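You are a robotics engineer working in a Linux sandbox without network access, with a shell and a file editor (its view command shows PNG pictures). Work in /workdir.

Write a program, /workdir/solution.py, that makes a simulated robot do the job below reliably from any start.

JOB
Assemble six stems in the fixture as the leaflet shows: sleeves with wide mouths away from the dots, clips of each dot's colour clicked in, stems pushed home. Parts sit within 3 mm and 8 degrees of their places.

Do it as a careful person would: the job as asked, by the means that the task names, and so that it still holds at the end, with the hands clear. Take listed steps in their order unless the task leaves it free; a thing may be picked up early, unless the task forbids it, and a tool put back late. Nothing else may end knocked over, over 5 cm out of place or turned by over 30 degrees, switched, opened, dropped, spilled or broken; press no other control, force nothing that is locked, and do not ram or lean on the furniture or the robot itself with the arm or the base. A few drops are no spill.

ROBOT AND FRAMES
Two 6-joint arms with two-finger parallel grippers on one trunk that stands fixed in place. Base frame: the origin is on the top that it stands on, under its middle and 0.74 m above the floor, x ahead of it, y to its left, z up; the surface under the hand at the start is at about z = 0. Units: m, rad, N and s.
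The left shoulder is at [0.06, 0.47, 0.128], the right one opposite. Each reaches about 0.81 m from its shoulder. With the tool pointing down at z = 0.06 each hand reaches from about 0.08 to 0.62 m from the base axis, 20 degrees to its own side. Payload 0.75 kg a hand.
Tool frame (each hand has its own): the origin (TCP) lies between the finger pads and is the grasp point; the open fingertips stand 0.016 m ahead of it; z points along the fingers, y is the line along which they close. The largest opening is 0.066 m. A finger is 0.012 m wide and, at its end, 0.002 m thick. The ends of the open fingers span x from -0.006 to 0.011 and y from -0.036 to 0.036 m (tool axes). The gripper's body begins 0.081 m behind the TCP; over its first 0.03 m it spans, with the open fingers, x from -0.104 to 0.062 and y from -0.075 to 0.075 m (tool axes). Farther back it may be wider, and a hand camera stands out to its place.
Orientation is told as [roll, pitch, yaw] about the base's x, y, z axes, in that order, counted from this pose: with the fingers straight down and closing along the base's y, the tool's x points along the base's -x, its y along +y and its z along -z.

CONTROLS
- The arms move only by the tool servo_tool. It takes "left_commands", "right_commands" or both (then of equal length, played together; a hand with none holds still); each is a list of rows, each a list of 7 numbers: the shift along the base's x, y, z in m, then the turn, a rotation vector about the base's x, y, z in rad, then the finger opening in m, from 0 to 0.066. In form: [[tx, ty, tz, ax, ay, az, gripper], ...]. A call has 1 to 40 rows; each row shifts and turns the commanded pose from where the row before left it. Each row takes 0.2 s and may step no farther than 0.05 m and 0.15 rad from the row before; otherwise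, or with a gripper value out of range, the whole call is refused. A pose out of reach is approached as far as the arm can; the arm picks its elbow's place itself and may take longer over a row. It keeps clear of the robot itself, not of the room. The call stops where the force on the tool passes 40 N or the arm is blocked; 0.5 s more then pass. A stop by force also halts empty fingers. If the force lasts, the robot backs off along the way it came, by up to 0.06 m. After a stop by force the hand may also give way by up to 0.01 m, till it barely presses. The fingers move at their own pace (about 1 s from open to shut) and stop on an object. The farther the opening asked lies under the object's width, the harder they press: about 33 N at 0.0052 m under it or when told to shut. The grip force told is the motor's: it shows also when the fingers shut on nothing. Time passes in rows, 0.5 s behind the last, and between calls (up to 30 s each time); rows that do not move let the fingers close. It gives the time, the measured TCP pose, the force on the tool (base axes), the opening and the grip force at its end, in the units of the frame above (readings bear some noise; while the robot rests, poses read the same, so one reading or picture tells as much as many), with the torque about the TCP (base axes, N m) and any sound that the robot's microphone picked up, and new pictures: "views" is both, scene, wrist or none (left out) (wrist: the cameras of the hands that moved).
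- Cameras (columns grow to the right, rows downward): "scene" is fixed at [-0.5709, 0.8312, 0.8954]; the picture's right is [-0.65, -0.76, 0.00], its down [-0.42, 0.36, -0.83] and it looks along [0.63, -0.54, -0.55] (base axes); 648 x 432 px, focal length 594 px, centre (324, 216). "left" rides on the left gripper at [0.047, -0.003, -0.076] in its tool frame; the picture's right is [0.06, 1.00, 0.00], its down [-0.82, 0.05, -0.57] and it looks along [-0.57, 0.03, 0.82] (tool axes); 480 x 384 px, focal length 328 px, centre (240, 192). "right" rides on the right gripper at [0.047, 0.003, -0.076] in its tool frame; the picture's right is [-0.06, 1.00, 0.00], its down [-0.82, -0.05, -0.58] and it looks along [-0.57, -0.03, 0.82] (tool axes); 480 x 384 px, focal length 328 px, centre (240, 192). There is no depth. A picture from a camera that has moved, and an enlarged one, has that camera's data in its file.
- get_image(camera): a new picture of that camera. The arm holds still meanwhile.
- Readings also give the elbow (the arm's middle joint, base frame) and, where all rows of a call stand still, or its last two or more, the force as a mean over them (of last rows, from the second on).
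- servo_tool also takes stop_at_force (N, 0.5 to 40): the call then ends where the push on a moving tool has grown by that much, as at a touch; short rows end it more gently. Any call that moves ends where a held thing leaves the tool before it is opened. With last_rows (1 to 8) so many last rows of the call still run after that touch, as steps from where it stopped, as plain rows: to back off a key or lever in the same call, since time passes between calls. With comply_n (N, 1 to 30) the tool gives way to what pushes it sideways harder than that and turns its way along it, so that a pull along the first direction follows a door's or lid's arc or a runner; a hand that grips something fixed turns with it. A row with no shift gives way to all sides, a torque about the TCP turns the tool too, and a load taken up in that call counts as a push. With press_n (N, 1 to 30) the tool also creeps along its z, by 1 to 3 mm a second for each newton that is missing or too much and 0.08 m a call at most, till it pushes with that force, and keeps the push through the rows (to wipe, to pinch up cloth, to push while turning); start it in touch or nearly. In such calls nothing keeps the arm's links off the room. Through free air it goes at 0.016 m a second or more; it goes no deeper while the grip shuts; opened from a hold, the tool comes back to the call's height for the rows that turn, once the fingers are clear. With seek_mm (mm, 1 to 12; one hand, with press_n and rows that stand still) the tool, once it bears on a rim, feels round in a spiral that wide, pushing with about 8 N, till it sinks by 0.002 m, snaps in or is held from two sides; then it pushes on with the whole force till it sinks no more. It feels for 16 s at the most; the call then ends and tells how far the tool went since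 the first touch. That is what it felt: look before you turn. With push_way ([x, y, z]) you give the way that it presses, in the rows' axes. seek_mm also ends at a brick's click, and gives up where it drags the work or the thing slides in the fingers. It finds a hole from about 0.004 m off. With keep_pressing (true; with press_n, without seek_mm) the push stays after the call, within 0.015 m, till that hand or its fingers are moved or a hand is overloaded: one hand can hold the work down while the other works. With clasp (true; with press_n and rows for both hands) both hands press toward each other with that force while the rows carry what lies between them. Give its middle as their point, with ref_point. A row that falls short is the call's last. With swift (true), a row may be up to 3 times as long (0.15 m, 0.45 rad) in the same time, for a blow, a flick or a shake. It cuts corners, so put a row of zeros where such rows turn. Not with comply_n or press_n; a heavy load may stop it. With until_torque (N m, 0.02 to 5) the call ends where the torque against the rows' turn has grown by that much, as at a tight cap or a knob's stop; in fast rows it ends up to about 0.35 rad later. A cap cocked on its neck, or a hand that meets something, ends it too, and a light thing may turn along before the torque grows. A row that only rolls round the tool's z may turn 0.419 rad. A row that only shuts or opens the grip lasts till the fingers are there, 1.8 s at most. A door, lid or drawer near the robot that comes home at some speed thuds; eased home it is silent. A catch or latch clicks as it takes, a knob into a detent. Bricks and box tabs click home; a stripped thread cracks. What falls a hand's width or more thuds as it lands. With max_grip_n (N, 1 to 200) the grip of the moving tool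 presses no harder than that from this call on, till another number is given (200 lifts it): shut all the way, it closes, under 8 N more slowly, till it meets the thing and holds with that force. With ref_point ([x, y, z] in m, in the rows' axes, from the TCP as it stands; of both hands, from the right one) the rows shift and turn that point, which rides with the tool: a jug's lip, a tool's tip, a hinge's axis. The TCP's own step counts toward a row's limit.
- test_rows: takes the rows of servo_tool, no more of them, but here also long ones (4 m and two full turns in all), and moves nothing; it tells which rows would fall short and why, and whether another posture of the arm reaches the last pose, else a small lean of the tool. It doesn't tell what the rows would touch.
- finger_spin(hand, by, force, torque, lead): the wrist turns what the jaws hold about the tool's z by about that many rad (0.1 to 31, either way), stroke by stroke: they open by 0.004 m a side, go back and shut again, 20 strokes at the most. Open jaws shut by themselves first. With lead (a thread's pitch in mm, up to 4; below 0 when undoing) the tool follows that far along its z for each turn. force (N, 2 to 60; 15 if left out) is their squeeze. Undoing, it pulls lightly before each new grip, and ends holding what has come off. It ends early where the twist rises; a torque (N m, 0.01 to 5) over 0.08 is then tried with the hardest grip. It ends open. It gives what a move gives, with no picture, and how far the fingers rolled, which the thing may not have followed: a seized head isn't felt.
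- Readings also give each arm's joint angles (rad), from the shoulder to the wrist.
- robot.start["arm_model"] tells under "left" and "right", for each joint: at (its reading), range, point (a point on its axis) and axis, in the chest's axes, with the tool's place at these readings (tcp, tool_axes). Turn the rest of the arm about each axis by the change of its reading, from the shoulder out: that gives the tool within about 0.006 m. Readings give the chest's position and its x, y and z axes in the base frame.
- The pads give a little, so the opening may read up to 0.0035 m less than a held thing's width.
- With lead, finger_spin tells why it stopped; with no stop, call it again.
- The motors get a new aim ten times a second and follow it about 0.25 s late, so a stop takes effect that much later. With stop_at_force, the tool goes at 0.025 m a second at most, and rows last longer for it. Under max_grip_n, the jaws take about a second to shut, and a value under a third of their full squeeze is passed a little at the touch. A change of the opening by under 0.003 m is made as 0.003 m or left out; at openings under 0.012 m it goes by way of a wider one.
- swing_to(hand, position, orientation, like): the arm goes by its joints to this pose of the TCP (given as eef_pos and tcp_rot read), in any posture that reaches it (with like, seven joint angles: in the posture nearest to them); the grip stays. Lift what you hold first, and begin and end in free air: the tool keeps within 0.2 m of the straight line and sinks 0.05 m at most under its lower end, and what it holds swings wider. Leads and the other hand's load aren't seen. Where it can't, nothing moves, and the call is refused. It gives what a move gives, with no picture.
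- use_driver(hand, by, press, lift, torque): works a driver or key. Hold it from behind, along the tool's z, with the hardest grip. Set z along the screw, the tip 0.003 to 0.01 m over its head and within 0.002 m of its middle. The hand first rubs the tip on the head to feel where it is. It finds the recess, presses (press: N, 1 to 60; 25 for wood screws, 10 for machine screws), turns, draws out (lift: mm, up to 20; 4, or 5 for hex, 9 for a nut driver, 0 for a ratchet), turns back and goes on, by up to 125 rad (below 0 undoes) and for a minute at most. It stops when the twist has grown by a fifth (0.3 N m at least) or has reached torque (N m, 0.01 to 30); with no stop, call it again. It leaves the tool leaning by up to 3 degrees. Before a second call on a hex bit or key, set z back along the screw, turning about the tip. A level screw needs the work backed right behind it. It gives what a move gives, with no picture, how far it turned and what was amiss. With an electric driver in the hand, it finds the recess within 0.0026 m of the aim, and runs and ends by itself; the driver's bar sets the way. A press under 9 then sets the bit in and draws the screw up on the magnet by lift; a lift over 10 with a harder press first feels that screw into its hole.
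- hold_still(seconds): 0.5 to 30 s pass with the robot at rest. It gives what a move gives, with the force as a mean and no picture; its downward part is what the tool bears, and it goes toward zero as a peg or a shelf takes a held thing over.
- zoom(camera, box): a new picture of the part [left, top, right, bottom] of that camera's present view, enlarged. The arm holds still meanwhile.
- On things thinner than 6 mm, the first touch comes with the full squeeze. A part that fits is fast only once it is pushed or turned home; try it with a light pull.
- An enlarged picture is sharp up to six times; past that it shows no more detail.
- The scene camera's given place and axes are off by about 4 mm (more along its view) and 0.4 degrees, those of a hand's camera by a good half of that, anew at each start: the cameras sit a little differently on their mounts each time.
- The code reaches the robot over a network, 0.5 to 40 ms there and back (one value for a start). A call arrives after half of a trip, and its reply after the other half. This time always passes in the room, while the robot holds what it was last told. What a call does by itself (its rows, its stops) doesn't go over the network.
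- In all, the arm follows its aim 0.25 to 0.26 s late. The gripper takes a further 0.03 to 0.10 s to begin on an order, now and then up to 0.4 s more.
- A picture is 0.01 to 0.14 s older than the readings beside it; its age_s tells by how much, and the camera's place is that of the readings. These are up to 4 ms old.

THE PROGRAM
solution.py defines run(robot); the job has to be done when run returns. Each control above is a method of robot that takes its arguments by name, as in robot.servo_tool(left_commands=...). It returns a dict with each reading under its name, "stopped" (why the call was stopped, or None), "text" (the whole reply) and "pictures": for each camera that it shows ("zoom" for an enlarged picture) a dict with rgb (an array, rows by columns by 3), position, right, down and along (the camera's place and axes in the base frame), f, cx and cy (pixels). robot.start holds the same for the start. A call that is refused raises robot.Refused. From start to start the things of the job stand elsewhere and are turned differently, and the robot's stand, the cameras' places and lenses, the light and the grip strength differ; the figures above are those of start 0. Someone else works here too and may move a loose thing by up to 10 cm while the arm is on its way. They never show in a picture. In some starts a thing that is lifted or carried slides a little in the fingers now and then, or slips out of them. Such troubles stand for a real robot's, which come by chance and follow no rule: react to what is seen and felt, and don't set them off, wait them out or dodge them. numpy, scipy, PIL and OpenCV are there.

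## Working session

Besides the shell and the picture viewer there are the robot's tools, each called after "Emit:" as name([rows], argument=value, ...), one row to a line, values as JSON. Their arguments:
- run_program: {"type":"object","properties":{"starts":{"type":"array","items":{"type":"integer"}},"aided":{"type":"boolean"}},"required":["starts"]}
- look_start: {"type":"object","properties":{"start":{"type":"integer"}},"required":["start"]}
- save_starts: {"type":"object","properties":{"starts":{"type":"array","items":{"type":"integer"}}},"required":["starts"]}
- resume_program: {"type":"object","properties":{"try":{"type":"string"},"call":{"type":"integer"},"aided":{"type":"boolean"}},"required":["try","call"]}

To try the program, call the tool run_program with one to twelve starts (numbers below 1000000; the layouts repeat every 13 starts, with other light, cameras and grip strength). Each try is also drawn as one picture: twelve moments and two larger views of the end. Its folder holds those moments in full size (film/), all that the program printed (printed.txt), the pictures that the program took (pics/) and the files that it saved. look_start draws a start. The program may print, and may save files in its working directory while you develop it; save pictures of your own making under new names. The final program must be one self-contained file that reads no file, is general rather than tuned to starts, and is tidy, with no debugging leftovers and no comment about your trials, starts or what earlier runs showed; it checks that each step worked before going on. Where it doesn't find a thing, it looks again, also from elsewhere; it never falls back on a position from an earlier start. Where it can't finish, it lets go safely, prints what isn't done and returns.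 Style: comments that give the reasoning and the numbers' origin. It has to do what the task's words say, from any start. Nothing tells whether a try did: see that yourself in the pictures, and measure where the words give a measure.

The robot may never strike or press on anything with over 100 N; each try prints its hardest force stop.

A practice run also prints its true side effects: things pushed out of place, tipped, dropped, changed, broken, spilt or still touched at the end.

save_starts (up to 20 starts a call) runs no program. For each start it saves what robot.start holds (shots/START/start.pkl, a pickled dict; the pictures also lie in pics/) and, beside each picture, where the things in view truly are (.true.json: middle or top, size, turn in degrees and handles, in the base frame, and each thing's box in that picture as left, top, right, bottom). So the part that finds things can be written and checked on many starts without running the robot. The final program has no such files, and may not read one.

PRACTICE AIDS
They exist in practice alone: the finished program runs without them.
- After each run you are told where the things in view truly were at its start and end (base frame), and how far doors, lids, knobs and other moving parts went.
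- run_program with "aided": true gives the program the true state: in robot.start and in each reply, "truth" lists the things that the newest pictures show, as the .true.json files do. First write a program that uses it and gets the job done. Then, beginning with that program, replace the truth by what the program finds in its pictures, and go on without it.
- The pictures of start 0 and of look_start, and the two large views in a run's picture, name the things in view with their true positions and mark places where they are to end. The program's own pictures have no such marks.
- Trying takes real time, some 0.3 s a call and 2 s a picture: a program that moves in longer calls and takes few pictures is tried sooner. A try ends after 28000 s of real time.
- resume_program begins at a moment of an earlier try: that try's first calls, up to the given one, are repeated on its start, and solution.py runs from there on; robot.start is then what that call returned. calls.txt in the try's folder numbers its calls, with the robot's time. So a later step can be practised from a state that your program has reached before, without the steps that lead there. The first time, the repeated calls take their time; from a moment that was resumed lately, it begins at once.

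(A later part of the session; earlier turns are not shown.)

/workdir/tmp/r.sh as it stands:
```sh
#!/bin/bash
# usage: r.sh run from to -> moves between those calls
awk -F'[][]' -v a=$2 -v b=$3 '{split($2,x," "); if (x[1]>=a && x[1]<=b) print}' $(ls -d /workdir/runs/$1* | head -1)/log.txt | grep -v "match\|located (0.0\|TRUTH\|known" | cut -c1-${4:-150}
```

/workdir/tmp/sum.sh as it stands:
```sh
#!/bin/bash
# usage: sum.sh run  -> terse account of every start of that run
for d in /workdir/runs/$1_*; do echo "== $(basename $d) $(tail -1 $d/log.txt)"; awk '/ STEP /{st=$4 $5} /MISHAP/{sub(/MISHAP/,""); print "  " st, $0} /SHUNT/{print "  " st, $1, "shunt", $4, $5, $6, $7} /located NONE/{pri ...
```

Emit:
run_program(starts=[126,127,128,129,130,131,132,133,134,135,136,137], aided=true)

```text
start 126: the program ran to its end; ended at 1336 s after 969 calls; force stops 0; side effects: none; picture: runs/045_start126/film.png
truly, at the start (base frame, m): large grey sleeve middle [0.327, -0.224, 0.013], turned -85.0 degrees; thick orange stem middle [0.268, 0.287, 0.006], turned -93.0 degrees; large grey sleeve middle [0.479, -0.308, 0.013], turned 93.0 degrees; thick orange stem middle [0.078, 0.176, 0.006], turned -110.0 degrees; large grey sleeve middle [0.433, -0.175, 0.013], turned 3.0 degrees; thick orange stem middle [0.338, 0.295, 0.006], turned -75.0 degrees; large grey sleeve middle [0.069, -0.139, 0.013], turned -172.0 degrees; thick orange stem middle [0.287, 0.117, 0.006], turned -169.0 degrees; large grey sleeve middle [0.581, -0.301, 0.013], turned -158.0 degrees; thick orange stem middle [0.457, 0.25, 0.006], turned -83.0 degrees; large grey sleeve middle [0.493, -0.45, 0.013], turned -60.0 degrees; thick orange stem middle [0.564, 0.396,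 0.006], turned -67.0 degrees; clip board middle [0.25, -0.268, 0.008], turned -93.0 degrees; cordless inspection lamp middle [0.1, 0.739, 0.238], turned -145.0 degrees
truly, at the end (base frame, m): large grey sleeve middle [0.438, 0.001, 0.043], turned -90.0 degrees; thick orange stem middle [0.294, -0.031, 0.04], turned -90.0 degrees; large grey sleeve middle [0.486, 0.001, 0.043], turned -90.0 degrees; thick orange stem middle [0.438, -0.031, 0.04], turned -90.0 degrees; large grey sleeve middle [0.389, 0.002, 0.043], turned -90.0 degrees; thick orange stem middle [0.389, -0.031, 0.04], turned -90.0 degrees; large grey sleeve middle [0.245, 0.001, 0.043], turned -90.0 degrees; thick orange stem middle [0.245, -0.031, 0.04], turned -90.0 degrees; large grey sleeve middle [0.293, 0.001, 0.043], turned -90.0 degrees; thick orange stem middle [0.486, -0.031, 0.04], turned -90.0 degrees; large grey sleeve middle [0.341, 0.003, 0.043], turned -90.0 degrees; thick orange stem middle [0.342, -0.03, 0.04], turned -90.0 degrees; red clip middle [0.486, -0.002, 0.055], turned -90.0 degrees; green clip middle [0.437, -0.002, 0.055], turned -90.0 degrees; clip board middle [0.25, -0.268, 0.008], turned -93.0 degrees; cordless inspection lamp middle [0.1, 0.739, 0.238], turned -145.0 degrees
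Bay 4: the stem has slipped out.
Bay 4: the stem is stuck.
Bay 4: the stem is stuck.
Bay 4: the fingers did not close on the stem.
Bay 4: the fingers did not close on the stem.
Bay 4: the sleeve does not sit in its cradle.
All six stems are assembled.

start 127: the program ran to its end; ended at 1163 s after 842 calls; force stops 0; side effects: none; picture: runs/045_start127/film.png
truly, at the start (base frame, m): large grey sleeve middle [0.437, -0.165, 0.013], turned 161.0 degrees; thick orange stem middle [0.165, 0.209, 0.006], turned -171.0 degrees; large grey sleeve middle [0.443, -0.481, 0.013], turned 164.0 degrees; thick orange stem middle [0.18, 0.32, 0.006], turned -170.0 degrees; large grey sleeve middle [0.578, -0.33, 0.013], turned 145.0 degrees; thick orange stem middle [0.352, 0.216, 0.006], turned -88.0 degrees; large grey sleeve middle [0.332, -0.372, 0.013], turned -22.0 degrees; thick orange stem middle [0.61, 0.337, 0.006], turned -61.0 degrees; large grey sleeve middle [0.378, -0.253, 0.013], turned -3.0 degrees; thick orange stem middle [0.425, 0.277, 0.006], turned -79.0 degrees; large grey sleeve middle [0.259, -0.463, 0.013], turned -7.0 degrees; thick orange stem middle [0.491, 0.271, 0.006], turned -87.0 degrees; clip board middle [0.171, -0.3, 0.008], turned -80.0 degrees; cordless inspection lamp middle [0.1, 0.739, 0.238], turned -145.0 degrees
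truly, at the end (base frame, m): large grey sleeve middle [0.245, 0.001, 0.043], turned -90.0 degrees; thick orange stem middle [0.436, -0.031, 0.04], turned -92.0 degrees; large grey sleeve middle [0.342, 0.001, 0.043], turned -90.0 degrees; thick orange stem middle [0.486, -0.031, 0.04], turned -90.0 degrees; large grey sleeve middle [0.294, 0.001, 0.043], turned -90.0 degrees; thick orange stem middle [0.245, -0.031, 0.04], turned -90.0 degrees; large grey sleeve middle [0.437, 0.002, 0.043], turned -91.0 degrees; thick orange stem middle [0.294, -0.031, 0.04], turned -90.0 degrees; large grey sleeve middle [0.39, 0.001, 0.043], turned -90.0 degrees; thick orange stem middle [0.342, -0.031, 0.04], turned -90.0 degrees; large grey sleeve middle [0.485, 0.001, 0.043], turned -90.0 degrees; thick orange stem middle [0.391, -0.031, 0.04], turned -90.0 degrees; red clip middle [0.485, -0.002, 0.055], turned -92.0 degrees; blue clip middle [0.294, -0.002, 0.055], turned -89.0 degrees; green clip middle [0.437, -0.001, 0.055], turned -91.0 degrees; blue clip middle [0.39, -0.002, 0.055], turned -90.0 degrees
Bay 4: the sleeve does not sit in its cradle.
Bay 4: the fixture can't be made out.
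All six stems are assembled.

start 128: the program ran to its end; ended at 1115 s after 802 calls; force stops 0; side effects: none; picture: runs/045_start128/film.png
truly, at the start (base frame, m): large grey sleeve middle [0.286, -0.317, 0.013], turned -89.0 degrees; thick orange stem middle [0.12, 0.106, 0.006], turned -109.0 degrees; large grey sleeve middle [0.424, -0.494, 0.013], turned 14.0 degrees; thick orange stem middle [0.139, 0.348, 0.006], turned -1.0 degrees; large grey sleeve middle [0.314, -0.17, 0.013], turned 106.0 degrees; thick orange stem middle [0.298, 0.337, 0.006], turned -89.0 degrees; large grey sleeve middle [0.412, -0.265, 0.013], turned -111.0 degrees; thick orange stem middle [0.376, 0.203, 0.006], turned -83.0 degrees; large grey sleeve middle [0.112, -0.124, 0.013], turned -170.0 degrees; thick orange stem middle [0.489, 0.347, 0.006], turned -96.0 degrees; large grey sleeve middle [0.538, -0.356, 0.013], turned -140.0 degrees; thick orange stem middle [0.439, 0.307, 0.006], turned -91.0 degrees; clip board middle [0.202, -0.318, 0.008], turned -89.0 degrees; cordless inspection lamp middle [0.051, 0.739, 0.238], turned -145.0 degrees
truly, at the end (base frame, m): large grey sleeve middle [0.436, 0.001, 0.043], turned -90.0 degrees; thick orange stem middle [0.194, -0.031, 0.04], turned -90.0 degrees; large grey sleeve middle [0.243, 0.001, 0.043], turned -90.0 degrees; thick orange stem middle [0.436, -0.031, 0.04], turned -90.0 degrees; large grey sleeve middle [0.292, 0.001, 0.043], turned -90.0 degrees; thick orange stem middle [0.292, -0.031, 0.04], turned -90.0 degrees; large grey sleeve middle [0.388, 0.001, 0.043], turned -90.0 degrees; thick orange stem middle [0.242, -0.031, 0.04], turned -90.0 degrees; large grey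 sleeve middle [0.194, 0.001, 0.043], turned -90.0 degrees; thick orange stem middle [0.388, -0.031, 0.04], turned -90.0 degrees; large grey sleeve middle [0.339, 0.001, 0.043], turned -90.0 degrees; thick orange stem middle [0.34, -0.031, 0.04], turned -90.0 degrees; red clip middle [0.436, -0.002, 0.055], turned -92.0 degrees; blue clip middle [0.339, -0.002, 0.055], turned -91.0 degrees; green clip middle [0.292, -0.002, 0.055], turned -91.0 degrees; blue clip middle [0.243, -0.002, 0.055], turned -90.0 degrees
All six stems are assembled.

start 129: the program ran to its end; ended at 1233 s after 907 calls; force stops 0; side effects: none; picture: runs/045_start129/film.png
truly, at the start (base frame, m): large grey sleeve middle [0.16, 0.09, 0.013], turned 22.0 degrees; thick orange stem middle [0.231, 0.296, 0.006], turned -92.0 degrees; large grey sleeve middle [0.21, -0.442, 0.013], turned -69.0 degrees; thick orange stem middle [0.286, 0.333, 0.006], turned -87.0 degrees; large grey sleeve middle [0.442, -0.167, 0.013], turned 39.0 degrees; thick orange stem middle [0.131, 0.272, 0.006], turned -109.0 degrees; large grey sleeve middle [0.382, -0.389, 0.013], turned 80.0 degrees; thick orange stem middle [0.342, 0.348, 0.006], turned -94.0 degrees; large grey sleeve middle [0.515, -0.35, 0.013], turned 2.0 degrees; thick orange stem middle [0.419, 0.236, 0.006], turned -90.0 degrees; large grey sleeve middle [0.479, -0.439, 0.013], turned -148.0 degrees; thick orange stem middle [0.55, 0.424, 0.006], turned -7.0 degrees; cordless inspection lamp middle [0.1, 0.739, 0.238], turned -145.0 degrees; clip board middle [0.146, -0.231, 0.008], turned -73.0 degrees
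truly, at the end (base frame, m): large grey sleeve middle [0.245, 0.001, 0.043], turned -90.0 degrees; thick orange stem middle [0.246, -0.031, 0.04], turned -90.0 degrees; large grey sleeve middle [0.485, 0.002, 0.043], turned -90.0 degrees; thick orange stem middle [0.389, -0.031, 0.04], turned -90.0 degrees; large grey sleeve middle [0.294, 0.001, 0.043], turned -90.0 degrees; thick orange stem middle [0.486, -0.031, 0.04], turned -90.0 degrees; large grey sleeve middle [0.389, 0.001, 0.043], turned -90.0 degrees; thick orange stem middle [0.341, -0.031, 0.04], turned -90.0 degrees; large grey sleeve middle [0.342, 0.001, 0.043], turned -90.0 degrees; thick orange stem middle [0.439, -0.031, 0.04], turned -90.0 degrees; large grey sleeve middle [0.438, 0.001, 0.043], turned -90.0 degrees; thick orange stem middle [0.293, -0.031, 0.04], turned -90.0 degrees; red clip middle [0.245, -0.002, 0.055], turned -90.0 degrees; blue clip middle [0.389, -0.002, 0.055], turned -90.0 degrees; blue clip middle [0.294, -0.002, 0.055], turned -91.0 degrees; green clip middle [0.438, -0.002, 0.055], turned -91.0 degrees
Bay 1: the sleeve is caught on the posts.
Bay 6: the right arm was stopped.
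Bay 6: the sleeve has turned in the fingers.
Bay 2: the clip has not clicked in.
Bay 6: the right arm was stopped.
Bay 6: the right arm was stopped.
All six stems are assembled.

start 130: the program ran to its end; ended at 1151 s after 837 calls; force stops 0; side effects: none; picture: runs/045_start130/film.png
truly, at the start (base frame, m): large grey sleeve middle [0.15, -0.043, 0.013], turned -97.0 degrees; thick orange stem middle [0.12, 0.244, 0.006], turned -117.0 degrees; large grey sleeve middle [0.324, -0.347, 0.013], turned 94.0 degrees; thick orange stem middle [0.29, 0.396, 0.006], turned -93.0 degrees; large grey sleeve middle [0.423, -0.181, 0.013], turned 158.0 degrees; thick orange stem middle [0.339, 0.298, 0.006], turned -86.0 degrees; large grey sleeve middle [0.09, -0.271, 0.013], turned 151.0 degrees; thick orange stem middle [0.388, 0.274, 0.006], turned -94.0 degrees; large grey sleeve middle [0.515, -0.309, 0.013], turned -99.0 degrees; thick orange stem middle [0.432, 0.308, 0.006], turned -90.0 degrees; large grey sleeve middle [0.434, -0.407, 0.013], turned -80.0 degrees; thick orange stem middle [0.557, 0.338, 0.006], turned 38.0 degrees; clip board middle [0.25, -0.259, 0.008], turned -93.0 degrees; cordless inspection lamp middle [0.101, 0.739, 0.238], turned -145.0 degrees
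truly, at the end (base frame, m): large grey sleeve middle [0.245, 0.001, 0.043], turned -90.0 degrees; thick orange stem middle [0.486, -0.031, 0.04], turned -90.0 degrees; large grey sleeve middle [0.438, 0.001, 0.043], turned -90.0 degrees; thick orange stem middle [0.438, -0.032, 0.04], turned -90.0 degrees; large grey sleeve middle [0.293, 0.001, 0.043], turned -90.0 degrees; thick orange stem middle [0.293, -0.031, 0.04], turned -90.0 degrees; large grey sleeve middle [0.485, 0.001, 0.043], turned -90.0 degrees; thick orange stem middle [0.246, -0.031, 0.04], turned -90.0 degrees; large grey sleeve middle [0.342, 0.001, 0.043], turned -90.0 degrees; thick orange stem middle [0.342, -0.031, 0.04], turned -90.0 degrees; large grey sleeve middle [0.39, 0.001, 0.043], turned -90.0 degrees; thick orange stem middle [0.389, -0.031, 0.04], turned -90.0 degrees; red clip middle [0.245, -0.002, 0.055], turned -89.0 degrees; blue clip middle [0.293, -0.002, 0.055], turned -90.0 degrees; green clip middle [0.342, -0.002, 0.055], turned -90.0 degrees; green clip middle [0.438, -0.002, 0.055], turned -92.0 degrees
Bay 1: the sleeve has turned in the fingers.
All six stems are assembled.

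start 131: the program ran to its end; ended at 1077 s after 784 calls; force stops 0; side effects: none; picture: runs/045_start131/film.png
truly, at the start (base frame, m): large grey sleeve middle [0.074, -0.227, 0.013], turned -80.0 degrees; thick orange stem middle [0.154, 0.187, 0.006], turned 85.0 degrees; large grey sleeve middle [0.488, -0.247, 0.013], turned 178.0 degrees; thick orange stem middle [0.256, 0.204, 0.006], turned -73.0 degrees; large grey sleeve middle [0.309, -0.311, 0.013], turned 91.0 degrees; thick orange stem middle [0.324, 0.31, 0.006], turned -88.0 degrees; large grey sleeve middle [0.451, -0.364, 0.013], turned -81.0 degrees; thick orange stem middle [0.371, 0.349, 0.006], turned -86.0 degrees; large grey sleeve middle [0.455, -0.139, 0.013], turned -10.0 degrees; thick orange stem middle [0.42, 0.225, 0.006], turned -92.0 degrees; large grey sleeve middle [0.246, -0.498, 0.013], turned -120.0 degrees; thick orange stem middle [0.598, 0.342, 0.006], turned -114.0 degrees; red clip middle [0.242, -0.184, 0.02], turned -92.0 degrees; blue clip middle [0.239, -0.26, 0.02], turned -92.0 degrees; green clip middle [0.236, -0.335, 0.02], turned -92.0 degrees; blue clip middle [0.237, -0.297, 0.02], turned -92.0 degrees
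truly, at the end (base frame, m): large grey sleeve middle [0.485, 0.001, 0.043], turned -90.0 degrees; thick orange stem middle [0.245, -0.031, 0.04], turned -90.0 degrees; large grey sleeve middle [0.341, 0.001, 0.043], turned -90.0 degrees; thick orange stem middle [0.294, -0.031, 0.04], turned -91.0 degrees; large grey sleeve middle [0.437, 0.001, 0.043], turned -90.0 degrees; thick orange stem middle [0.438, -0.031, 0.04], turned -90.0 degrees; large grey sleeve middle [0.39, 0.001, 0.043], turned -90.0 degrees; thick orange stem middle [0.389, -0.031, 0.04], turned -90.0 degrees; large grey sleeve middle [0.245, 0.001, 0.043], turned -90.0 degrees; thick orange stem middle [0.342, -0.031, 0.04], turned -90.0 degrees; large grey sleeve middle [0.293, 0.001, 0.043], turned -90.0 degrees; thick orange stem middle [0.485, -0.031, 0.04], turned -90.0 degrees; red clip middle [0.245, -0.002, 0.055], turned -90.0 degrees; blue clip middle [0.39, -0.002, 0.055], turned -92.0 degrees; green clip middle [0.341, -0.002, 0.055], turned -91.0 degrees; blue clip middle [0.293, -0.002, 0.055], turned -88.0 degrees
Bay 2: the sleeve has turned in the fingers.
All six stems are assembled.

start 132: the program ran to its end; ended at 1169 s after 843 calls; force stops 1, the hardest at 40 N; side effects: none; picture: runs/045_start132/film.png
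truly, at the start (base frame, m): large grey sleeve middle [0.073, -0.16, 0.013], turned 55.0 degrees; thick orange stem middle [0.043, 0.183, 0.006], turned -173.0 degrees; large grey sleeve middle [0.438, -0.38, 0.013], turned 99.0 degrees; thick orange stem middle [0.231, 0.299, 0.006], turned -88.0 degrees; large grey sleeve middle [0.361, -0.236, 0.013], turned 166.0 degrees; thick orange stem middle [0.272, 0.311, 0.006], turned -92.0 degrees; large grey sleeve middle [0.269, -0.23, 0.013], turned -86.0 degrees; thick orange stem middle [0.335, 0.272, 0.006], turned -91.0 degrees; large grey sleeve middle [0.3, -0.131, 0.013], turned 11.0 degrees; thick orange stem middle [0.174, 0.379, 0.006], turned -92.0 degrees; large grey sleeve middle [0.307, -0.378, 0.013], turned 96.0 degrees; thick orange stem middle [0.519, 0.357, 0.006], turned 52.0 degrees; clip board middle [0.207, -0.294, 0.008], turned -91.0 degrees; cordless inspection lamp middle [0.051, 0.739, 0.238], turned -145.0 degrees
truly, at the end (base frame, m): large grey sleeve middle [0.243, 0.001, 0.043], turned -90.0 degrees; thick orange stem middle [0.436, -0.031, 0.04], turned -90.0 degrees; large grey sleeve middle [0.34, 0.001, 0.043], turned -90.0 degrees; thick orange stem middle [0.195, -0.031, 0.04], turned -90.0 degrees; large grey sleeve middle [0.387, 0.001, 0.043], turned -90.0 degrees; thick orange stem middle [0.339, -0.031, 0.04], turned -90.0 degrees; large grey sleeve middle [0.291, 0.001, 0.043], turned -90.0 degrees; thick orange stem middle [0.291, -0.031, 0.04], turned -90.0 degrees; large grey sleeve middle [0.195, 0.001, 0.043], turned -90.0 degrees; thick orange stem middle [0.388, -0.031, 0.04], turned -90.0 degrees; large grey sleeve middle [0.436, 0.001, 0.043], turned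 -90.0 degrees; thick orange stem middle [0.244, -0.031, 0.04], turned -91.0 degrees; red clip middle [0.195, -0.002, 0.055], turned -89.0 degrees; blue clip middle [0.34, -0.002, 0.055], turned -91.0 degrees; blue clip middle [0.243, -0.002, 0.055], turned -88.0 degrees; green clip middle [0.387, -0.002, 0.055], turned -88.0 degrees
Bay 6: the right arm was stopped.
All six stems are assembled.

start 133: the program ran to its end; ended at 1227 s after 767 calls; force stops 0; side effects: sb clip5 on the floor; picture: runs/045_start133/film.png
truly, at the start (base frame, m): large grey sleeve middle [0.507, -0.415, 0.013], turned -106.0 degrees; thick orange stem middle [0.267, 0.216, 0.006], turned -79.0 degrees; large grey sleeve middle [0.285, -0.46, 0.013], turned 99.0 degrees; thick orange stem middle [0.106, 0.294, 0.006], turned -112.0 degrees; large grey sleeve middle [0.368, -0.251, 0.013], turned -110.0 degrees; thick orange stem middle [0.325, 0.276, 0.006], turned -88.0 degrees; large grey sleeve middle [0.409, -0.4, 0.013], turned -53.0 degrees; thick orange stem middle [0.38, 0.224, 0.006], turned -85.0 degrees; large grey sleeve middle [0.638, -0.296, 0.013], turned -16.0 degrees; thick orange stem middle [0.447, 0.331, 0.006], turned -94.0 degrees; large grey sleeve middle [0.444, -0.265, 0.013], turned -91.0 degrees; thick orange stem middle [0.64, 0.337, 0.006], turned -54.0 degrees; clip board middle [0.147, -0.288, 0.008], turned -70.0 degrees; cordless inspection lamp middle [0.101, 0.739, 0.238], turned -145.0 degrees
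truly, at the end (base frame, m): large grey sleeve middle [0.389, 0.002, 0.043], turned -90.0 degrees; thick orange stem middle [0.246, -0.031, 0.04], turned -90.0 degrees; large grey sleeve middle [0.246, 0.001, 0.043], turned -90.0 degrees; thick orange stem middle [0.106, 0.294, 0.006], turned -112.0 degrees; large grey sleeve middle [0.437, 0.002, 0.043], turned -90.0 degrees; thick orange stem middle [0.325, 0.276, 0.006], turned -88.0 degrees; large grey sleeve middle [0.341, 0.002, 0.043], turned -90.0 degrees; thick orange stem middle [0.38, 0.224, 0.006], turned -85.0 degrees; large grey sleeve middle [0.485, 0.002, 0.043], turned -90.0 degrees; thick orange stem middle [0.447, 0.331, 0.006], turned -94.0 degrees; large grey sleeve middle [0.293, 0.001, 0.043], turned -90.0 degrees; red clip middle [0.246, -0.002, 0.055], turned -89.0 degrees; blue clip middle [0.293, -0.002, 0.055], turned -89.0 degrees; blue clip middle [0.389, -0.001, 0.055], turned -90.0 degrees; green clip middle [0.341, -0.001, 0.055], turned -90.0 degrees; red clip middle [-0.98, -0.569, -0.736], turned 1.0 degrees
Bay 6: the red clip has slipped out.
Bay 6: no red clip is to be found.
Bay 6: no red clip is to be found.
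Bay 6: no red clip is to be found.
Bay 6: no red clip is to be found.
Bay 6: no red clip is to be found.
Bay 6: no red clip is to be found.
Bay 6: no red clip is to be found.
Bay 6: no red clip is to be found.
Bay 6: no red clip is to be found.
Bay 6: no red clip is to be found.
Bay 6: no red clip is to be found.
Giving up: bay 6 can't be finished.
Not done: the stem in bay 2, the stem in bay 3, the stem in bay 4, the stem in bay 5, the clip in bay 6, the stem in bay 6.

start 134: the program ran to its end; ended at 816 s after 440 calls; force stops 10, the hardest at 49 N; side effects: none; picture: runs/045_start134/film.png
truly, at the start (base frame, m): large grey sleeve middle [0.272, -0.191, 0.013], turned -84.0 degrees; thick orange stem middle [0.206, 0.293, 0.006], turned -91.0 degrees; large grey sleeve middle [0.0, -0.272, 0.013], turned 98.0 degrees; thick orange stem middle [0.245, 0.305, 0.006], turned -90.0 degrees; large grey sleeve middle [0.494, -0.407, 0.013], turned 162.0 degrees; thick orange stem middle [0.097, 0.195, 0.006], turned 130.0 degrees; large grey sleeve middle [0.405, -0.497, 0.013], turned -14.0 degrees; thick orange stem middle [0.312, 0.252, 0.006], turned -93.0 degrees; large grey sleeve middle [0.389, -0.231, 0.013], turned -32.0 degrees; thick orange stem middle [0.374, 0.32, 0.006], turned -95.0 degrees; large grey sleeve middle [0.294, -0.335, 0.013], turned 179.0 degrees; thick orange stem middle [0.483, 0.374, 0.006], turned 114.0 degrees; red clip middle [0.183, -0.178, 0.02], turned -93.0 degrees; blue clip middle [0.179, -0.253, 0.02], turned -93.0 degrees; green clip middle [0.175, -0.329, 0.02], turned -93.0 degrees; blue clip middle [0.177, -0.291, 0.02], turned -93.0 degrees
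truly, at the end (base frame, m): large grey sleeve middle [0.388, 0.003, 0.043], turned -90.0 degrees; thick orange stem middle [0.206, 0.293, 0.006], turned -91.0 degrees; large grey sleeve middle [0.0, -0.272, 0.013], turned 98.0 degrees; thick orange stem middle [0.245, 0.305, 0.006], turned -90.0 degrees; large grey sleeve middle [0.339, 0.002, 0.043], turned -90.0 degrees; thick orange stem middle [0.195, -0.031, 0.04], turned -90.0 degrees; large grey sleeve middle [0.242, 0.001, 0.043], turned -90.0 degrees; thick orange stem middle [0.312, 0.252, 0.006], turned -93.0 degrees; large grey sleeve middle [0.292, 0.003, 0.043], turned -90.0 degrees; thick orange stem middle [0.374, 0.32, 0.006], turned -95.0 degrees; large grey sleeve middle [0.196, 0.001, 0.043], turned -90.0 degrees; thick orange stem middle [0.483, 0.374, 0.006], turned 114.0 degrees; red clip middle [0.183, -0.178, 0.02], turned -93.0 degrees; blue clip middle [0.179, -0.253, 0.02], turned -93.0 degrees; green clip middle [0.175, -0.329, 0.02], turned -93.0 degrees; blue clip middle [0.177, -0.291, 0.02], turned -93.0 degrees
Bay 1: the right arm did not get there.
Bay 1: the right arm did not get there.
Bay 6: the right arm was stopped.
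Bay 6: the right arm was stopped.
Bay 6: the right arm was stopped.
Bay 6: the right arm was stopped.
Bay 6: the right arm was stopped.
Bay 6: the right arm was stopped.
Bay 6: the right arm did not get there.
Bay 6: the right arm was stopped.
Bay 6: the right arm did not get there.
Bay 6: the right arm was stopped.
Bay 6: the right arm was stopped.
Bay 6: the right arm was stopped.
Giving up: bay 6 can't be finished.
Not done: the clip in bay 2, the stem in bay 2, the clip in bay 3, the stem in bay 3, the clip in bay 4, the stem in bay 4, the clip in bay 5, the stem in bay 5, the sleeve in bay 6, the clip in bay 6, the stem in bay 6.

start 135: the program ran to its end; ended at 1037 s after 780 calls; force stops 0; side effects: none; picture: runs/045_start135/film.png
truly, at the start (base frame, m): large grey sleeve middle [0.366, -0.23, 0.013], turned -104.0 degrees; thick orange stem middle [0.153, 0.221, 0.006], turned -61.0 degrees; large grey sleeve middle [0.311, -0.489, 0.013], turned 24.0 degrees; thick orange stem middle [0.271, 0.249, 0.006], turned -100.0 degrees; large grey sleeve middle [0.263, -0.361, 0.013], turned 73.0 degrees; thick orange stem middle [0.551, 0.349, 0.006], turned 43.0 degrees; large grey sleeve middle [0.333, -0.357, 0.013], turned -93.0 degrees; thick orange stem middle [0.335, 0.223, 0.006], turned -96.0 degrees; large grey sleeve middle [0.458, -0.407, 0.013], turned 95.0 degrees; thick orange stem middle [0.391, 0.304, 0.006], turned -87.0 degrees; large grey sleeve middle [0.497, -0.279, 0.013], turned 176.0 degrees; thick orange stem middle [0.43, 0.306, 0.006], turned -90.0 degrees; red clip middle [0.187, -0.164, 0.02], turned -100.0 degrees; blue clip middle [0.173, -0.239, 0.02], turned -100.0 degrees; green clip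 middle [0.16, -0.314, 0.02], turned -100.0 degrees; blue clip middle [0.167, -0.276, 0.02], turned -100.0 degrees
truly, at the end (base frame, m): large grey sleeve middle [0.435, 0.001, 0.043], turned -90.0 degrees; thick orange stem middle [0.435, -0.031, 0.04], turned -90.0 degrees; large grey sleeve middle [0.243, 0.001, 0.043], turned -90.0 degrees; thick orange stem middle [0.244, -0.031, 0.04], turned -90.0 degrees; large grey sleeve middle [0.292, 0.001, 0.043], turned -90.0 degrees; thick orange stem middle [0.388, -0.032, 0.04], turned -90.0 degrees; large grey sleeve middle [0.388, 0.001, 0.043], turned -90.0 degrees; thick orange stem middle [0.194, -0.031, 0.04], turned -90.0 degrees; large grey sleeve middle [0.34, 0.001, 0.043], turned -90.0 degrees; thick orange stem middle [0.292, -0.031, 0.04], turned -90.0 degrees; large grey sleeve middle [0.195, 0.001, 0.043], turned -90.0 degrees; thick orange stem middle [0.341, -0.031, 0.04], turned -90.0 degrees; red clip middle [0.195, -0.002, 0.055], turned -91.0 degrees; blue clip middle [0.34, -0.002, 0.055], turned -91.0 degrees; green clip middle [0.388, -0.002, 0.055], turned -90.0 degrees; blue clip middle [0.243, -0.002, 0.055], turned -90.0 degrees
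All six stems are assembled.

start 136: the program ran to its end; ended at 1208 s after 881 calls; force stops 0; side effects: none; picture: runs/045_start136/film.png
truly, at the start (base frame, m): large grey sleeve middle [0.097, -0.259, 0.013], turned -104.0 degrees; thick orange stem middle [0.121, 0.318, 0.006], turned -147.0 degrees; large grey sleeve middle [0.241, -0.484, 0.013], turned 41.0 degrees; thick orange stem middle [0.143, 0.177, 0.006], turned 8.0 degrees; large grey sleeve middle [0.084, -0.012, 0.013], turned -95.0 degrees; thick orange stem middle [0.29, 0.297, 0.006], turned -91.0 degrees; large grey sleeve middle [0.327, -0.377, 0.013], turned 5.0 degrees; thick orange stem middle [0.34, 0.246, 0.006], turned -83.0 degrees; large grey sleeve middle [0.6, -0.349, 0.013], turned 52.0 degrees; thick orange stem middle [0.385, 0.297, 0.006], turned -89.0 degrees; large grey sleeve middle [0.419, -0.268, 0.013], turned 85.0 degrees; thick orange stem middle [0.453, 0.243, 0.006], turned -90.0 degrees; clip board middle [0.215, -0.249, 0.008], turned -88.0 degrees; cordless inspection lamp middle [0.051, 0.739, 0.238], turned -145.0 degrees
truly, at the end (base frame, m): large grey sleeve middle [0.435, 0.001, 0.043], turned -90.0 degrees; thick orange stem middle [0.436, -0.032, 0.04], turned -90.0 degrees; large grey sleeve middle [0.291, 0.001, 0.043], turned -90.0 degrees; thick orange stem middle [0.387, -0.031, 0.04], turned -90.0 degrees; large grey sleeve middle [0.195, 0.001, 0.043], turned -90.0 degrees; thick orange stem middle [0.292, -0.031, 0.04], turned -90.0 degrees; large grey sleeve middle [0.388, 0.001, 0.043], turned -90.0 degrees; thick orange stem middle [0.196, -0.031, 0.04], turned -90.0 degrees; large grey sleeve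 middle [0.243, 0.001, 0.043], turned -90.0 degrees; thick orange stem middle [0.242, -0.031, 0.04], turned -90.0 degrees; large grey sleeve middle [0.339, 0.001, 0.043], turned -90.0 degrees; thick orange stem middle [0.339, -0.031, 0.04], turned -90.0 degrees; green clip middle [0.388, -0.002, 0.055], turned -89.0 degrees; red clip middle [0.435, -0.002, 0.055], turned -87.0 degrees; clip board middle [0.215, -0.249, 0.008], turned -88.0 degrees; cordless inspection lamp middle [0.051, 0.739, 0.238], turned -145.0 degrees
Bay 1: the sleeve is caught on the posts.
All six stems are assembled.

start 137: the program ran to its end; ended at 1172 s after 853 calls; force stops 1, the hardest at 40 N; side effects: none; picture: runs/045_start137/film.png
truly, at the start (base frame, m): large grey sleeve middle [0.34, -0.191, 0.013], turned -87.0 degrees; thick orange stem middle [0.214, 0.333, 0.006], turned -96.0 degrees; large grey sleeve middle [0.303, -0.414, 0.013], turned 54.0 degrees; thick orange stem middle [0.147, 0.191, 0.006], turned -98.0 degrees; large grey sleeve middle [0.426, -0.428, 0.013], turned 1.0 degrees; thick orange stem middle [0.292, 0.357, 0.006], turned -86.0 degrees; large grey sleeve middle [-0.004, -0.236, 0.013], turned 74.0 degrees; thick orange stem middle [0.34, 0.399, 0.006], turned -94.0 degrees; large grey sleeve middle [0.432, -0.166, 0.013], turned -64.0 degrees; thick orange stem middle [0.385, 0.297, 0.006], turned -89.0 degrees; large grey sleeve middle [0.473, -0.281, 0.013], turned -168.0 degrees; thick orange stem middle [0.489, 0.413, 0.006], turned -91.0 degrees; clip board middle [0.2, -0.3, 0.008], turned -96.0 degrees; cordless inspection lamp middle [0.051, 0.739, 0.238], turned -145.0 degrees; cordless inspection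 lamp switch middle [0.054, 0.654, 0.032], slid to -0.0 (shut 0.0, open 0.002)
truly, at the end (base frame, m): large grey sleeve middle [0.339, 0.001, 0.043], turned -90.0 degrees; thick orange stem middle [0.243, -0.031, 0.04], turned -90.0 degrees; large grey sleeve middle [0.388, 0.001, 0.043], turned -90.0 degrees; thick orange stem middle [0.196, -0.031, 0.04], turned -90.0 degrees; large grey sleeve middle [0.243, 0.001, 0.043], turned -90.0 degrees; thick orange stem middle [0.34, -0.031, 0.04], turned -90.0 degrees; large grey sleeve middle [0.436, 0.001, 0.043], turned -90.0 degrees; thick orange stem middle [0.291, -0.031, 0.04], turned -90.0 degrees; large grey sleeve middle [0.196, 0.001, 0.043], turned -90.0 degrees; thick orange stem middle [0.388, -0.031, 0.04], turned -90.0 degrees; large grey sleeve middle [0.291, 0.001, 0.043], turned -90.0 degrees; thick orange stem middle [0.436, -0.032, 0.04], turned -90.0 degrees; red clip middle [0.436, -0.002, 0.055], turned -88.0 degrees; green clip middle [0.388, -0.002, 0.055], turned -90.0 degrees; clip board middle [0.2, -0.3, 0.008], turned -96.0 degrees; cordless inspection lamp middle [0.051, 0.739, 0.238], turned -145.0 degrees
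truly, parts that move: cordless inspection lamp switch slides from 0 (shut) to 2 (open) mm: -0 at the start, -0 to -0 on the way, -0 at the end
Bay 5: the sleeve does not sit in its cradle.
Bay 3: the stem has slipped out.
All six stems are assembled.
```

```bash
cd /workdir; tmp/sum.sh 045 40 | cut -c1-100
```

```text
== 045_start126 [969 1336s] END real 1969s
  sleeve0 [71 shunt ('sleeve', '(163.0,-175.8,13.2|-138.0,-0.0,91.9)', 'right', 18.7,
  sleeve0 [74 none 0.44
  sleeve0 [76 shunt ('sleeve', '(-295.8,-140.0,12.5|0.0,0.0,-172.3)', 'right', 2.8,
  stem3 [592 863s]  the stem has slipped out
  stem3 [627 914s]  the stem is stuck
  stem3 [646 935s]  the stem is stuck
  stem3 [673 959s]  the fingers did not close on the stem
  stem3 [689 972s]  the fingers did not close on the stem
  stem3 [709 none 0.27
  stem3 [752 1032s]  the sleeve does not sit in its cradle
  stem4 [796 shunt ('stem', '(-285.9,173.9,5.5|0.0,0.0,-109.4)', 'left', 4.7,
== 045_start127 [842 1162s] END real 1845s
  sleeve0 [63 shunt ('sleeve', '(163.8,-167.0,12.5|0.0,0.0,92.7)', 'right', 18.4,
  sleeve0 [66 none 0.33
  sleeve3 [259 455s]  the sleeve does not sit in its cradle
  sleeve3 [275 none 0.41
  sleeve3 [275 505s]  the fixture can't be made out
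  clip2 [374 shunt ('green clip', '(-179.3,-395.0,20.0|0.0,0.0,-81.4)', 'right',
  clip3 [424 shunt ('blue clip', '(-189.3,-319.4,20.0|0.0,0.0,-82.4)', 'right',
  clip4 [474 shunt ('green clip', '(-184.9,-363.8,20.0|0.0,0.0,-81.4)', 'right',
  clip5 [526 shunt ('red clip', '(-209.7,-207.9,20.0|0.0,0.0,-80.4)', 'right',
== 045_start128 [802 1115s] END real 1800s
  sleeve0 [68 shunt ('sleeve', '(-202.9,-127.1,12.5|0.0,0.0,-170.8)', 'right', 2.6,
  clip2 [351 shunt ('green clip', '(-111.5,-374.8,20.0|0.0,0.0,-89.9)', 'right',
  clip4 [435 shunt ('green clip', '(-111.3,-412.2,20.0|0.0,0.0,-89.5)', 'right',
  stem5 [724 shunt ('stem', '(-173.6,345.2,5.5|0.0,0.0,-0.9)', 'left', 3.4,
== 045_start129 [907 1233s] END real 1866s
  sleeve0 [86 247s]  the sleeve is caught on the posts
  sleeve5 [291 shunt ('sleeve', '(-161.1,-441.3,12.5|0.0,0.0,-68.8)', 'right', 4.6,
  sleeve5 [312 shunt ('sleeve', '(-106.4,-368.9,13.2|42.0,0.0,-69.0)', 'right', 0.1,
  sleeve5 [330 shunt ('sleeve', '(-70.9,-369.1,13.2|42.0,0.0,-69.7)', 'right', 2.9,
  sleeve5 [342 590s]  the right arm was stopped
  sleeve5 [346 595s]  the sleeve has turned in the fingers
  clip1 [408 669s]  the clip has not clicked in
  clip4 [509 shunt ('green clip', '(-198.0,-321.8,20.0|0.0,0.0,-73.8)', 'right',
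  clip5 [576 864s]  the right arm was stopped
  clip5 [579 866s]  the right arm was stopped
  stem5 [829 shunt ('stem', '(-233.7,266.4,5.5|0.0,0.0,-108.7)', 'left', 3.1,
== 045_start130 [837 1151s] END real 1806s
  sleeve0 [76 none 0.05
  sleeve0 [96 263s]  the sleeve has turned in the fingers
  sleeve5 [320 shunt ('sleeve', '(-274.4,-273.2,12.5|0.0,0.0,149.9)', 'right', 4.3,
  sleeve5 [342 shunt ('sleeve', '(-10.5,-269.1,13.2|-42.0,0.0,151.9)', 'right', 0.0,
  stem5 [759 shunt ('stem', '(-238.8,241.3,5.5|0.0,0.0,-116.3)', 'left', 2.1,
== 045_start131 [784 1077s] END real 1726s
  sleeve1 [194 372s]  the sleeve has turned in the fingers
  sleeve5 [303 shunt ('sleeve', '(-290.8,-229.1,12.5|0.0,0.0,-79.3)', 'right', 3.1,
  stem5 [705 shunt ('stem', '(234.5,335.2,5.5|0.0,0.0,-114.5)', 'left', 2.1,
== 045_start132 [843 1169s] END real 1766s
  sleeve1 [173 shunt ('sleeve', '(-240.8,-161.7,12.5|0.0,0.0,55.7)', 'right', 5.4,
  sleeve1 [194 shunt ('sleeve', '(-218.3,-146.9,13.2|-42.0,0.0,-4.0)', 'right', 2.6,
  sleeve1 [211 shunt ('sleeve', '(-203.2,-180.8,13.2|-42.0,-0.0,-3.5)', 'right', 5.5,
  clip4 [446 shunt ('green clip', '(-107.3,-388.7,20.0|0.0,0.0,-91.5)', 'right',
  clip5 [497 shunt ('red clip', '(-110.9,-243.7,12.0|0.0,0.0,-89.8)', 'right',
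  clip5 [506 767s]  the right arm was stopped
  stem4 [700 shunt ('stem', '(-141.0,372.0,5.5|0.0,0.0,-92.1)', 'left', 3.7,
  stem4 [740 none 0.44
  stem4 [744 none 0.44
  stem5 [788 shunt ('stem', '(-272.7,182.8,5.5|0.0,0.0,7.2)', 'left', 3.7,
== 045_start133 [767 1227s] END real 1808s
  sleeve5 [277 shunt ('sleeve', '(270.6,-299.9,12.5|0.0,0.0,-16.8)', 'right', 4.4,
  clip2 [363 shunt ('green clip', '(-187.3,-379.9,20.0|0.0,0.0,-70.0)', 'right',
  clip3 [415 shunt ('blue clip', '(-213.9,-306.8,20.0|0.0,0.0,-71.1)', 'right',
  clip4 [465 shunt ('green clip', '(-200.1,-339.5,20.0|0.0,0.0,-70.0)', 'right',
  clip5 [514 shunt ('red clip', '(-239.4,-235.3,20.0|0.0,0.0,-70.0)', 'right',
  clip5 [524 812s]  the red clip has slipped out
  clip5 [745 1212s]  no red clip is to be found
  clip5 [747 1213s]  no red clip is to be found
  clip5 [749 1214s]  no red clip is to be found
  clip5 [751 1215s]  no red clip is to be found
  clip5 [753 1216s]  no red clip is to be found
  clip5 [755 1216s]  no red clip is to be found
  clip5 [757 1217s]  no red clip is to be found
  clip5 [759 1218s]  no red clip is to be found
  clip5 [761 1219s]  no red clip is to be found
  clip5 [763 1220s]  no red clip is to be found
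  clip5 [765 1221s]  no red clip is to be found
  clip5 [765 1221s]  bay 6 can't be finished
== 045_start134 [440 816s] END real 1783s
  sleeve0 [63 shunt ('sleeve', '(165.6,-165.8,17.0|-90.0,0.0,92.1)', 'right', 15.2,
  sleeve0 [80 266s]  the right arm did not get there
  sleeve0 [87 272s]  the right arm did not get there
  sleeve5 [307 shunt ('sleeve', '(-316.0,-279.0,12.5|0.0,0.0,99.2)', 'right', 15.9,
  sleeve5 [316 576s]  the right arm was stopped
  sleeve5 [318 shunt ('sleeve', '(-317.4,-271.6,12.5|0.0,0.0,97.8)', 'right', 18.5,
  sleeve5 [322 shunt ('sleeve', '(-317.5,-273.7,12.5|0.0,0.0,97.2)', 'right', 18.9,
  sleeve5 [331 609s]  the right arm was stopped
  sleeve5 [333 shunt ('sleeve', '(-319.3,-273.6,12.5|0.0,0.0,96.6)', 'right', 18.9,
  sleeve5 [342 630s]  the right arm was stopped
  sleeve5 [344 shunt ('sleeve', '(-317.8,-271.8,12.5|0.0,0.0,97.5)', 'right', 19.0,
  sleeve5 [352 646s]  the right arm was stopped
  sleeve5 [354 shunt ('sleeve', '(-317.4,-271.4,12.5|0.0,0.0,97.2)', 'right', 20.8,
  sleeve5 [356 shunt ('sleeve', '(-317.3,-274.5,12.5|0.0,0.0,98.2)', 'right', 21.0,
  sleeve5 [365 678s]  the right arm was stopped
  sleeve5 [367 shunt ('sleeve', '(-317.3,-275.3,12.5|0.0,0.0,97.1)', 'right', 21.0,
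  sleeve5 [377 703s]  the right arm was stopped
  sleeve5 [379 shunt ('sleeve', '(-317.4,-272.5,12.5|0.0,0.0,97.5)', 'right', 18.5,
  sleeve5 [386 722s]  the right arm did not get there
  sleeve5 [388 shunt ('sleeve', '(-318.0,-273.7,12.5|0.0,0.0,97.6)', 'right', 21.9,
  sleeve5 [397 742s]  the right arm was stopped
  sleeve5 [399 shunt ('sleeve', '(-317.6,-272.2,12.5|0.0,0.0,97.3)', 'right', 21.5,
  sleeve5 [406 759s]  the right arm did not get there
  sleeve5 [408 shunt ('sleeve', '(-317.4,-273.8,12.5|0.0,0.0,97.6)', 'right', 22.1,
  sleeve5 [416 774s]  the right arm was stopped
  sleeve5 [418 shunt ('sleeve', '(-319.6,-274.4,12.5|0.0,0.0,96.5)', 'right', 22.5,
  sleeve5 [426 792s]  the right arm was stopped
  sleeve5 [428 shunt ('sleeve', '(-318.2,-271.6,12.5|0.0,0.0,97.6)', 'right', 24.2,
  sleeve5 [437 811s]  the right arm was stopped
  sleeve5 [437 811s]  bay 6 can't be finished
== 045_start135 [780 1037s] END real 1620s
  clip2 [330 shunt ('green clip', '(-157.6,-352.1,20.0|0.0,0.0,-101.7)', 'right',
  clip4 [413 shunt ('green clip', '(-151.4,-314.3,20.0|0.0,0.0,-101.3)', 'right',
  stem4 [667 none 0.45
  stem5 [702 shunt ('stem', '(-160.4,219.4,5.5|0.0,0.0,-61.2)', 'left', 1.4,
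== 045_start136 [881 1208s] END real 1773s
  sleeve0 [71 shunt ('sleeve', '(-232.4,-15.4,12.5|0.0,0.0,-94.8)', 'left', 9.8,
  sleeve0 [95 shunt ('sleeve', '(-215.6,93.2,13.2|42.0,0.0,-155.6)', 'left', 2.4,
  sleeve0 [113 shunt ('sleeve', '(-185.9,103.1,13.2|42.0,0.0,-155.5)', 'left', 4.2,
  sleeve0 [158 330s]  the sleeve is caught on the posts
  stem0 [209 none 0.00
  sleeve5 [358 shunt ('sleeve', '(-217.7,-260.2,12.5|0.0,0.0,-103.3)', 'right', 3.0,
  stem4 [717 shunt ('stem', '(-172.7,174.4,5.5|0.0,0.0,8.1)', 'left', 1.4,
  stem5 [804 shunt ('stem', '(-197.3,316.3,5.5|0.0,0.0,-147.1)', 'left', 6.7,
== 045_start137 [853 1172s] END real 1781s
  sleeve4 [276 449s]  the sleeve does not sit in its cradle
  sleeve5 [304 shunt ('sleeve', '(-319.2,-239.2,12.5|0.0,0.0,73.7)', 'right', 11.9,
  sleeve5 [325 shunt ('sleeve', '(-214.6,-209.6,13.2|-42.0,-0.0,-15.6)', 'right', 4.0,
  clip2 [382 shunt ('green clip', '(-122.9,-393.1,20.0|0.0,0.0,-96.3)', 'right',
  clip2 [384 shunt ('green clip', '(-124.6,-395.4,20.0|0.0,0.0,-97.0)', 'right',
  clip4 [470 shunt ('green clip', '(-120.7,-357.8,20.0|0.0,0.0,-97.7)', 'right',
  stem2 [627 896s]  the stem has slipped out
```

```bash
cd /workdir && tmp/r.sh 045_start134 305 333 200; grep -m3 -o "'stopped': '[^']*'" runs/045_start134/log.txt
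```

```text
[305 554s]   r 4 [ 3.9 -4.8 36.7] g42  -> [383.    5.1  79.4] F [0.5, 1.9, -3.7] w42.0 
[305 554s]   go (72.0,-3.5,63.9|-0.8,10.0,-90.8) off [-0.2  2.  -2.7]
[306 555s]   r 2 [-7.6 15.1 15.3] g66  -> [380.   18.6 110.8] F [-7.7, -8.8, -1.3] w65.9 
[306 555s]   go (69.2,12.1,90.0|-1.0,10.2,-90.8) off [0.2 0.1 2.1]
[307 555s]   located (72.7,0.4,42.7|1.6,0.1,-90.0) score 0.71 hand (71.5,11.4,91.0|-0.7,10.2,-90.5)
[307 555s]   TRUE [('sleeve', [388, 3, 43], -90.0, 0)]
[307 555s] CHECKPOINT sleeve5 307
[307 555s] STEP sleeve 5 real 1370s
[307 555s]  CHOSE ('sleeve', '(-316.0,-279.0,12.5|0.0,0.0,99.2)', 'right', 15.9, '(1.6,-1.0,1.0|45.0,0.0,0.0)', 'SHUNT')
[308 568s]   r 28 [-297.7 -277.9   -9.2] g66  -> [  82.9 -255.2  110.7] F [2.3, 2.7, -1.9] w65.9 
[308 568s]   go (-239.8,-265.0,90.0|45.0,0.0,99.2) off [-0.5 -0.7 20. ]
[309 568s]   located (-318.2,-270.7,12.5|-0.2,-0.0,98.1) score 0.65 hand (-240.2,-265.9,109.4|46.8,2.9,100.9)
[310 572s]   r 4 [-56.3  -2.3 -79.4] g66  -> [  27.5 -257.4   34.9] F [-0.4, 0.2, 2.1] w65.9 
[310 572s]   go (-296.4,-265.9,34.7|45.0,0.0,98.1) off [ 1.2  0.5 -1.4]
[311 572s]   located (-317.5,-271.6,12.4|-0.5,-0.0,97.8) score 0.66 hand (-295.4,-265.1,33.8|45.3,0.3,98.6)
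[312 573s]   r 2 [-10.1  -3.8  -8.8] g36  -> [  16.5 -261.6   25.3] F [2.9, 0.9, 2.6] w35.9 
[312 573s]   go (-305.5,-268.4,24.8|45.0,0.0,97.8) off [-1.  -0.2 -0.7]
[313 574s]   r 2 [-4.2 -0.7 -4.7] g36  -> [  12.  -262.    21.2] F [1.7, 0.1, 3.1] w35.9 
[313 574s]   go (-310.4,-269.0,19.9|45.0,0.0,97.8) off [-0.4  0.1  0. ]
[314 575s]   r 2 [-5.9 -1.1 -6.4] g36  -> [  10.1 -262.3   17.8] F [11.1, -2.0, 19.0] w35.1 
[314 575s]   go (-316.7,-269.9,13.5|45.0,0.0,97.8) off [4.  0.7 3.1]
[315 576s]   r 1 [-3.9 -1.  -3.4] g36  -> [  10.3 -262.2   17.5] F [19.4, -5.5, 33.4] w34.4 
[315 576s]   go (-316.7,-269.9,13.5|45.8,0.0,97.8) off [4.1 1.1 2.8]
[316 576s]   r 1 [-4.1 -1.3 -3.1] g36  -> [  10.5 -262.8   17.8] F [0.9, -1.3, 3.4] w35.3 {'stopped': 'stopped in row 1 (right hand): the force on the tool passed its limit at 49 N (the readings are f
[316 576s] MISHAP the right arm was stopped
[318 578s]   r 7 [77.5 14.7 76.5] g36  -> [  84.5 -248.6   89.9] F [-0.8, 0.3, -3.6] w35.9 
[318 578s]   go (-238.0,-260.3,90.0|45.7,-0.3,97.1) off [-1.1  3.3 -1.5]
[318 578s]  CHOSE ('sleeve', '(-317.4,-271.6,12.5|0.0,0.0,97.8)', 'right', 18.5, '(-34.0,-0.8,1.1|-36.0,0.0,180.0)', 'SHUNT')
[319 590s]   r 25 [-22.1 -47.7   2.5] g66  -> [  67.2 -292.1   95. ] F [4.0, 3.8, -0.6] w65.9 
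[319 590s]   go (-257.1,-297.7,90.0|-36.0,0.0,-82.2) off [ 0.6  0.5 -0. ]
[320 590s]   located (-317.1,-273.6,12.5|-0.1,-0.0,97.3) score 0.64 hand (-256.4,-297.2,89.8|-36.9,-0.5,-81.7)
[321 593s]   r 3 [-39.5  -9.  -55.3] g66  -> [  29.2 -302.1   43.8] F [1.3, 0.5, 1.9] w65.9 
[321 593s]   go (-294.4,-305.0,37.9|-36.0,0.0,-82.7) off [ 0.6 -1.4  0.7]
[322 593s]   located (-317.5,-273.7,12.4|-0.1,-0.1,97.2) score 0.59 hand (-293.8,-306.3,39.6|-36.4,-0.6,-82.5)
[322 593s]  CHOSE ('sleeve', '(-317.5,-273.7,12.5|0.0,0.0,97.2)', 'right', 18.9, '(41.0,-1.0,1.0|-45.0,0.0,180.0)', 'SHUNT')
[323 599s]   r 3 [41.7 12.6 56.6] g66  -> [  65.6 -291.7   94.2] F [0.0, 0.6, -2.8] w65.9 
[323 599s]   go (-256.9,-300.9,90.0|-36.4,-0.6,-82.5) off [-1.   4.6 -0.5]
[324 600s]   r 3 [ 9.7 72.8 -6.6] g66  -> [  79.2 -220.7   87.9] F [-1.7, -4.1, -0.7] w65.9 
[324 600s]   go (-245.7,-223.2,90.0|-45.0,0.0,-82.8) off [ 1.7 -2.1 -3.3]
[325 600s]   located (-318.2,-271.8,12.5|-0.1,-0.2,97.1) score 0.62 hand (-244.0,-225.5,86.4|-45.1,-0.6,-82.7)
[326 605s]   r 3 [-59.8  -8.  -54.9] g66  -> [  22.1 -223.7   36.6] F [0.2, 0.6, 2.1] w65.9 
[326 605s]   go (-301.3,-228.3,34.7|-45.0,0.0,-82.9) off [0.6 1.1 0.6]
[327 605s]   located (-319.3,-273.8,12.3|-0.2,-0.5,96.6) score 0.62 hand (-300.5,-227.1,36.3|-45.3,-0.4,-82.7)
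[328 606s]   r 3 [-11.3  -5.  -11.5] g36  -> [  10.1 -228.3   24.5] F [1.4, 0.4, 1.8] w35.9 
[328 606s]   go (-311.8,-231.5,24.8|-45.0,0.0,-83.4) off [-0.7  0.4 -0.8]
[329 607s]   r 1 [-4.3 -1.1 -4.2] g36  -> [   6.  -229.7   21. ] F [0.5, 1.0, 3.6] w35.9 
[329 607s]   go (-316.7,-232.1,19.9|-45.0,0.0,-83.4) off [ 0.1 -0.3  0.6]
[330 608s]   r 2 [-6.5 -0.6 -7. ] g36  -> [   3.5 -230.1   17.7] F [10.8, -3.9, 19.7] w34.9 
[330 608s]   go (-323.0,-232.8,13.5|-45.0,0.0,-83.4) off [4.  0.3 3.7]
[331 609s]   r 1 [-3.9 -0.6 -4. ] g36  -> [   3.6 -230.5   17.9] F [0.0, -0.5, 2.3] w35.5 {'stopped': 'stopped in row 1 (right hand): the force on the tool passed its limit at 40 N (the readings are f
[331 609s] MISHAP the right arm was stopped
[333 611s]   r 7 [76.6 12.5 76.2] g36  -> [  76.6 -218.7   89.1] F [-0.3, 0.1, -4.0] w35.9 
[333 611s]   go (-245.3,-225.8,90.0|-45.7,0.8,-84.0) off [-1.5  3.2 -1.6]
[333 611s]  CHOSE ('sleeve', '(-319.3,-273.6,12.5|0.0,0.0,96.6)', 'right', 18.9, '(1.6,-1.0,1.0|45.0,0.0,0.0)', 'SHUNT')
'stopped': 'stopped in row 1 (right hand): the force on the tool passed its limit at 49 N (the readings are from after the stop); the commanded pose is now the measured one'
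'stopped': 'stopped in row 1 (right hand): the force on the tool passed its limit at 40 N (the readings are from after the stop); the commanded pose is now the measured one'
'stopped': 'stopped in row 1 (right hand): the force on the tool passed its limit at 47 N (the readings are from after the stop); the commanded pose is now the measured one'
```

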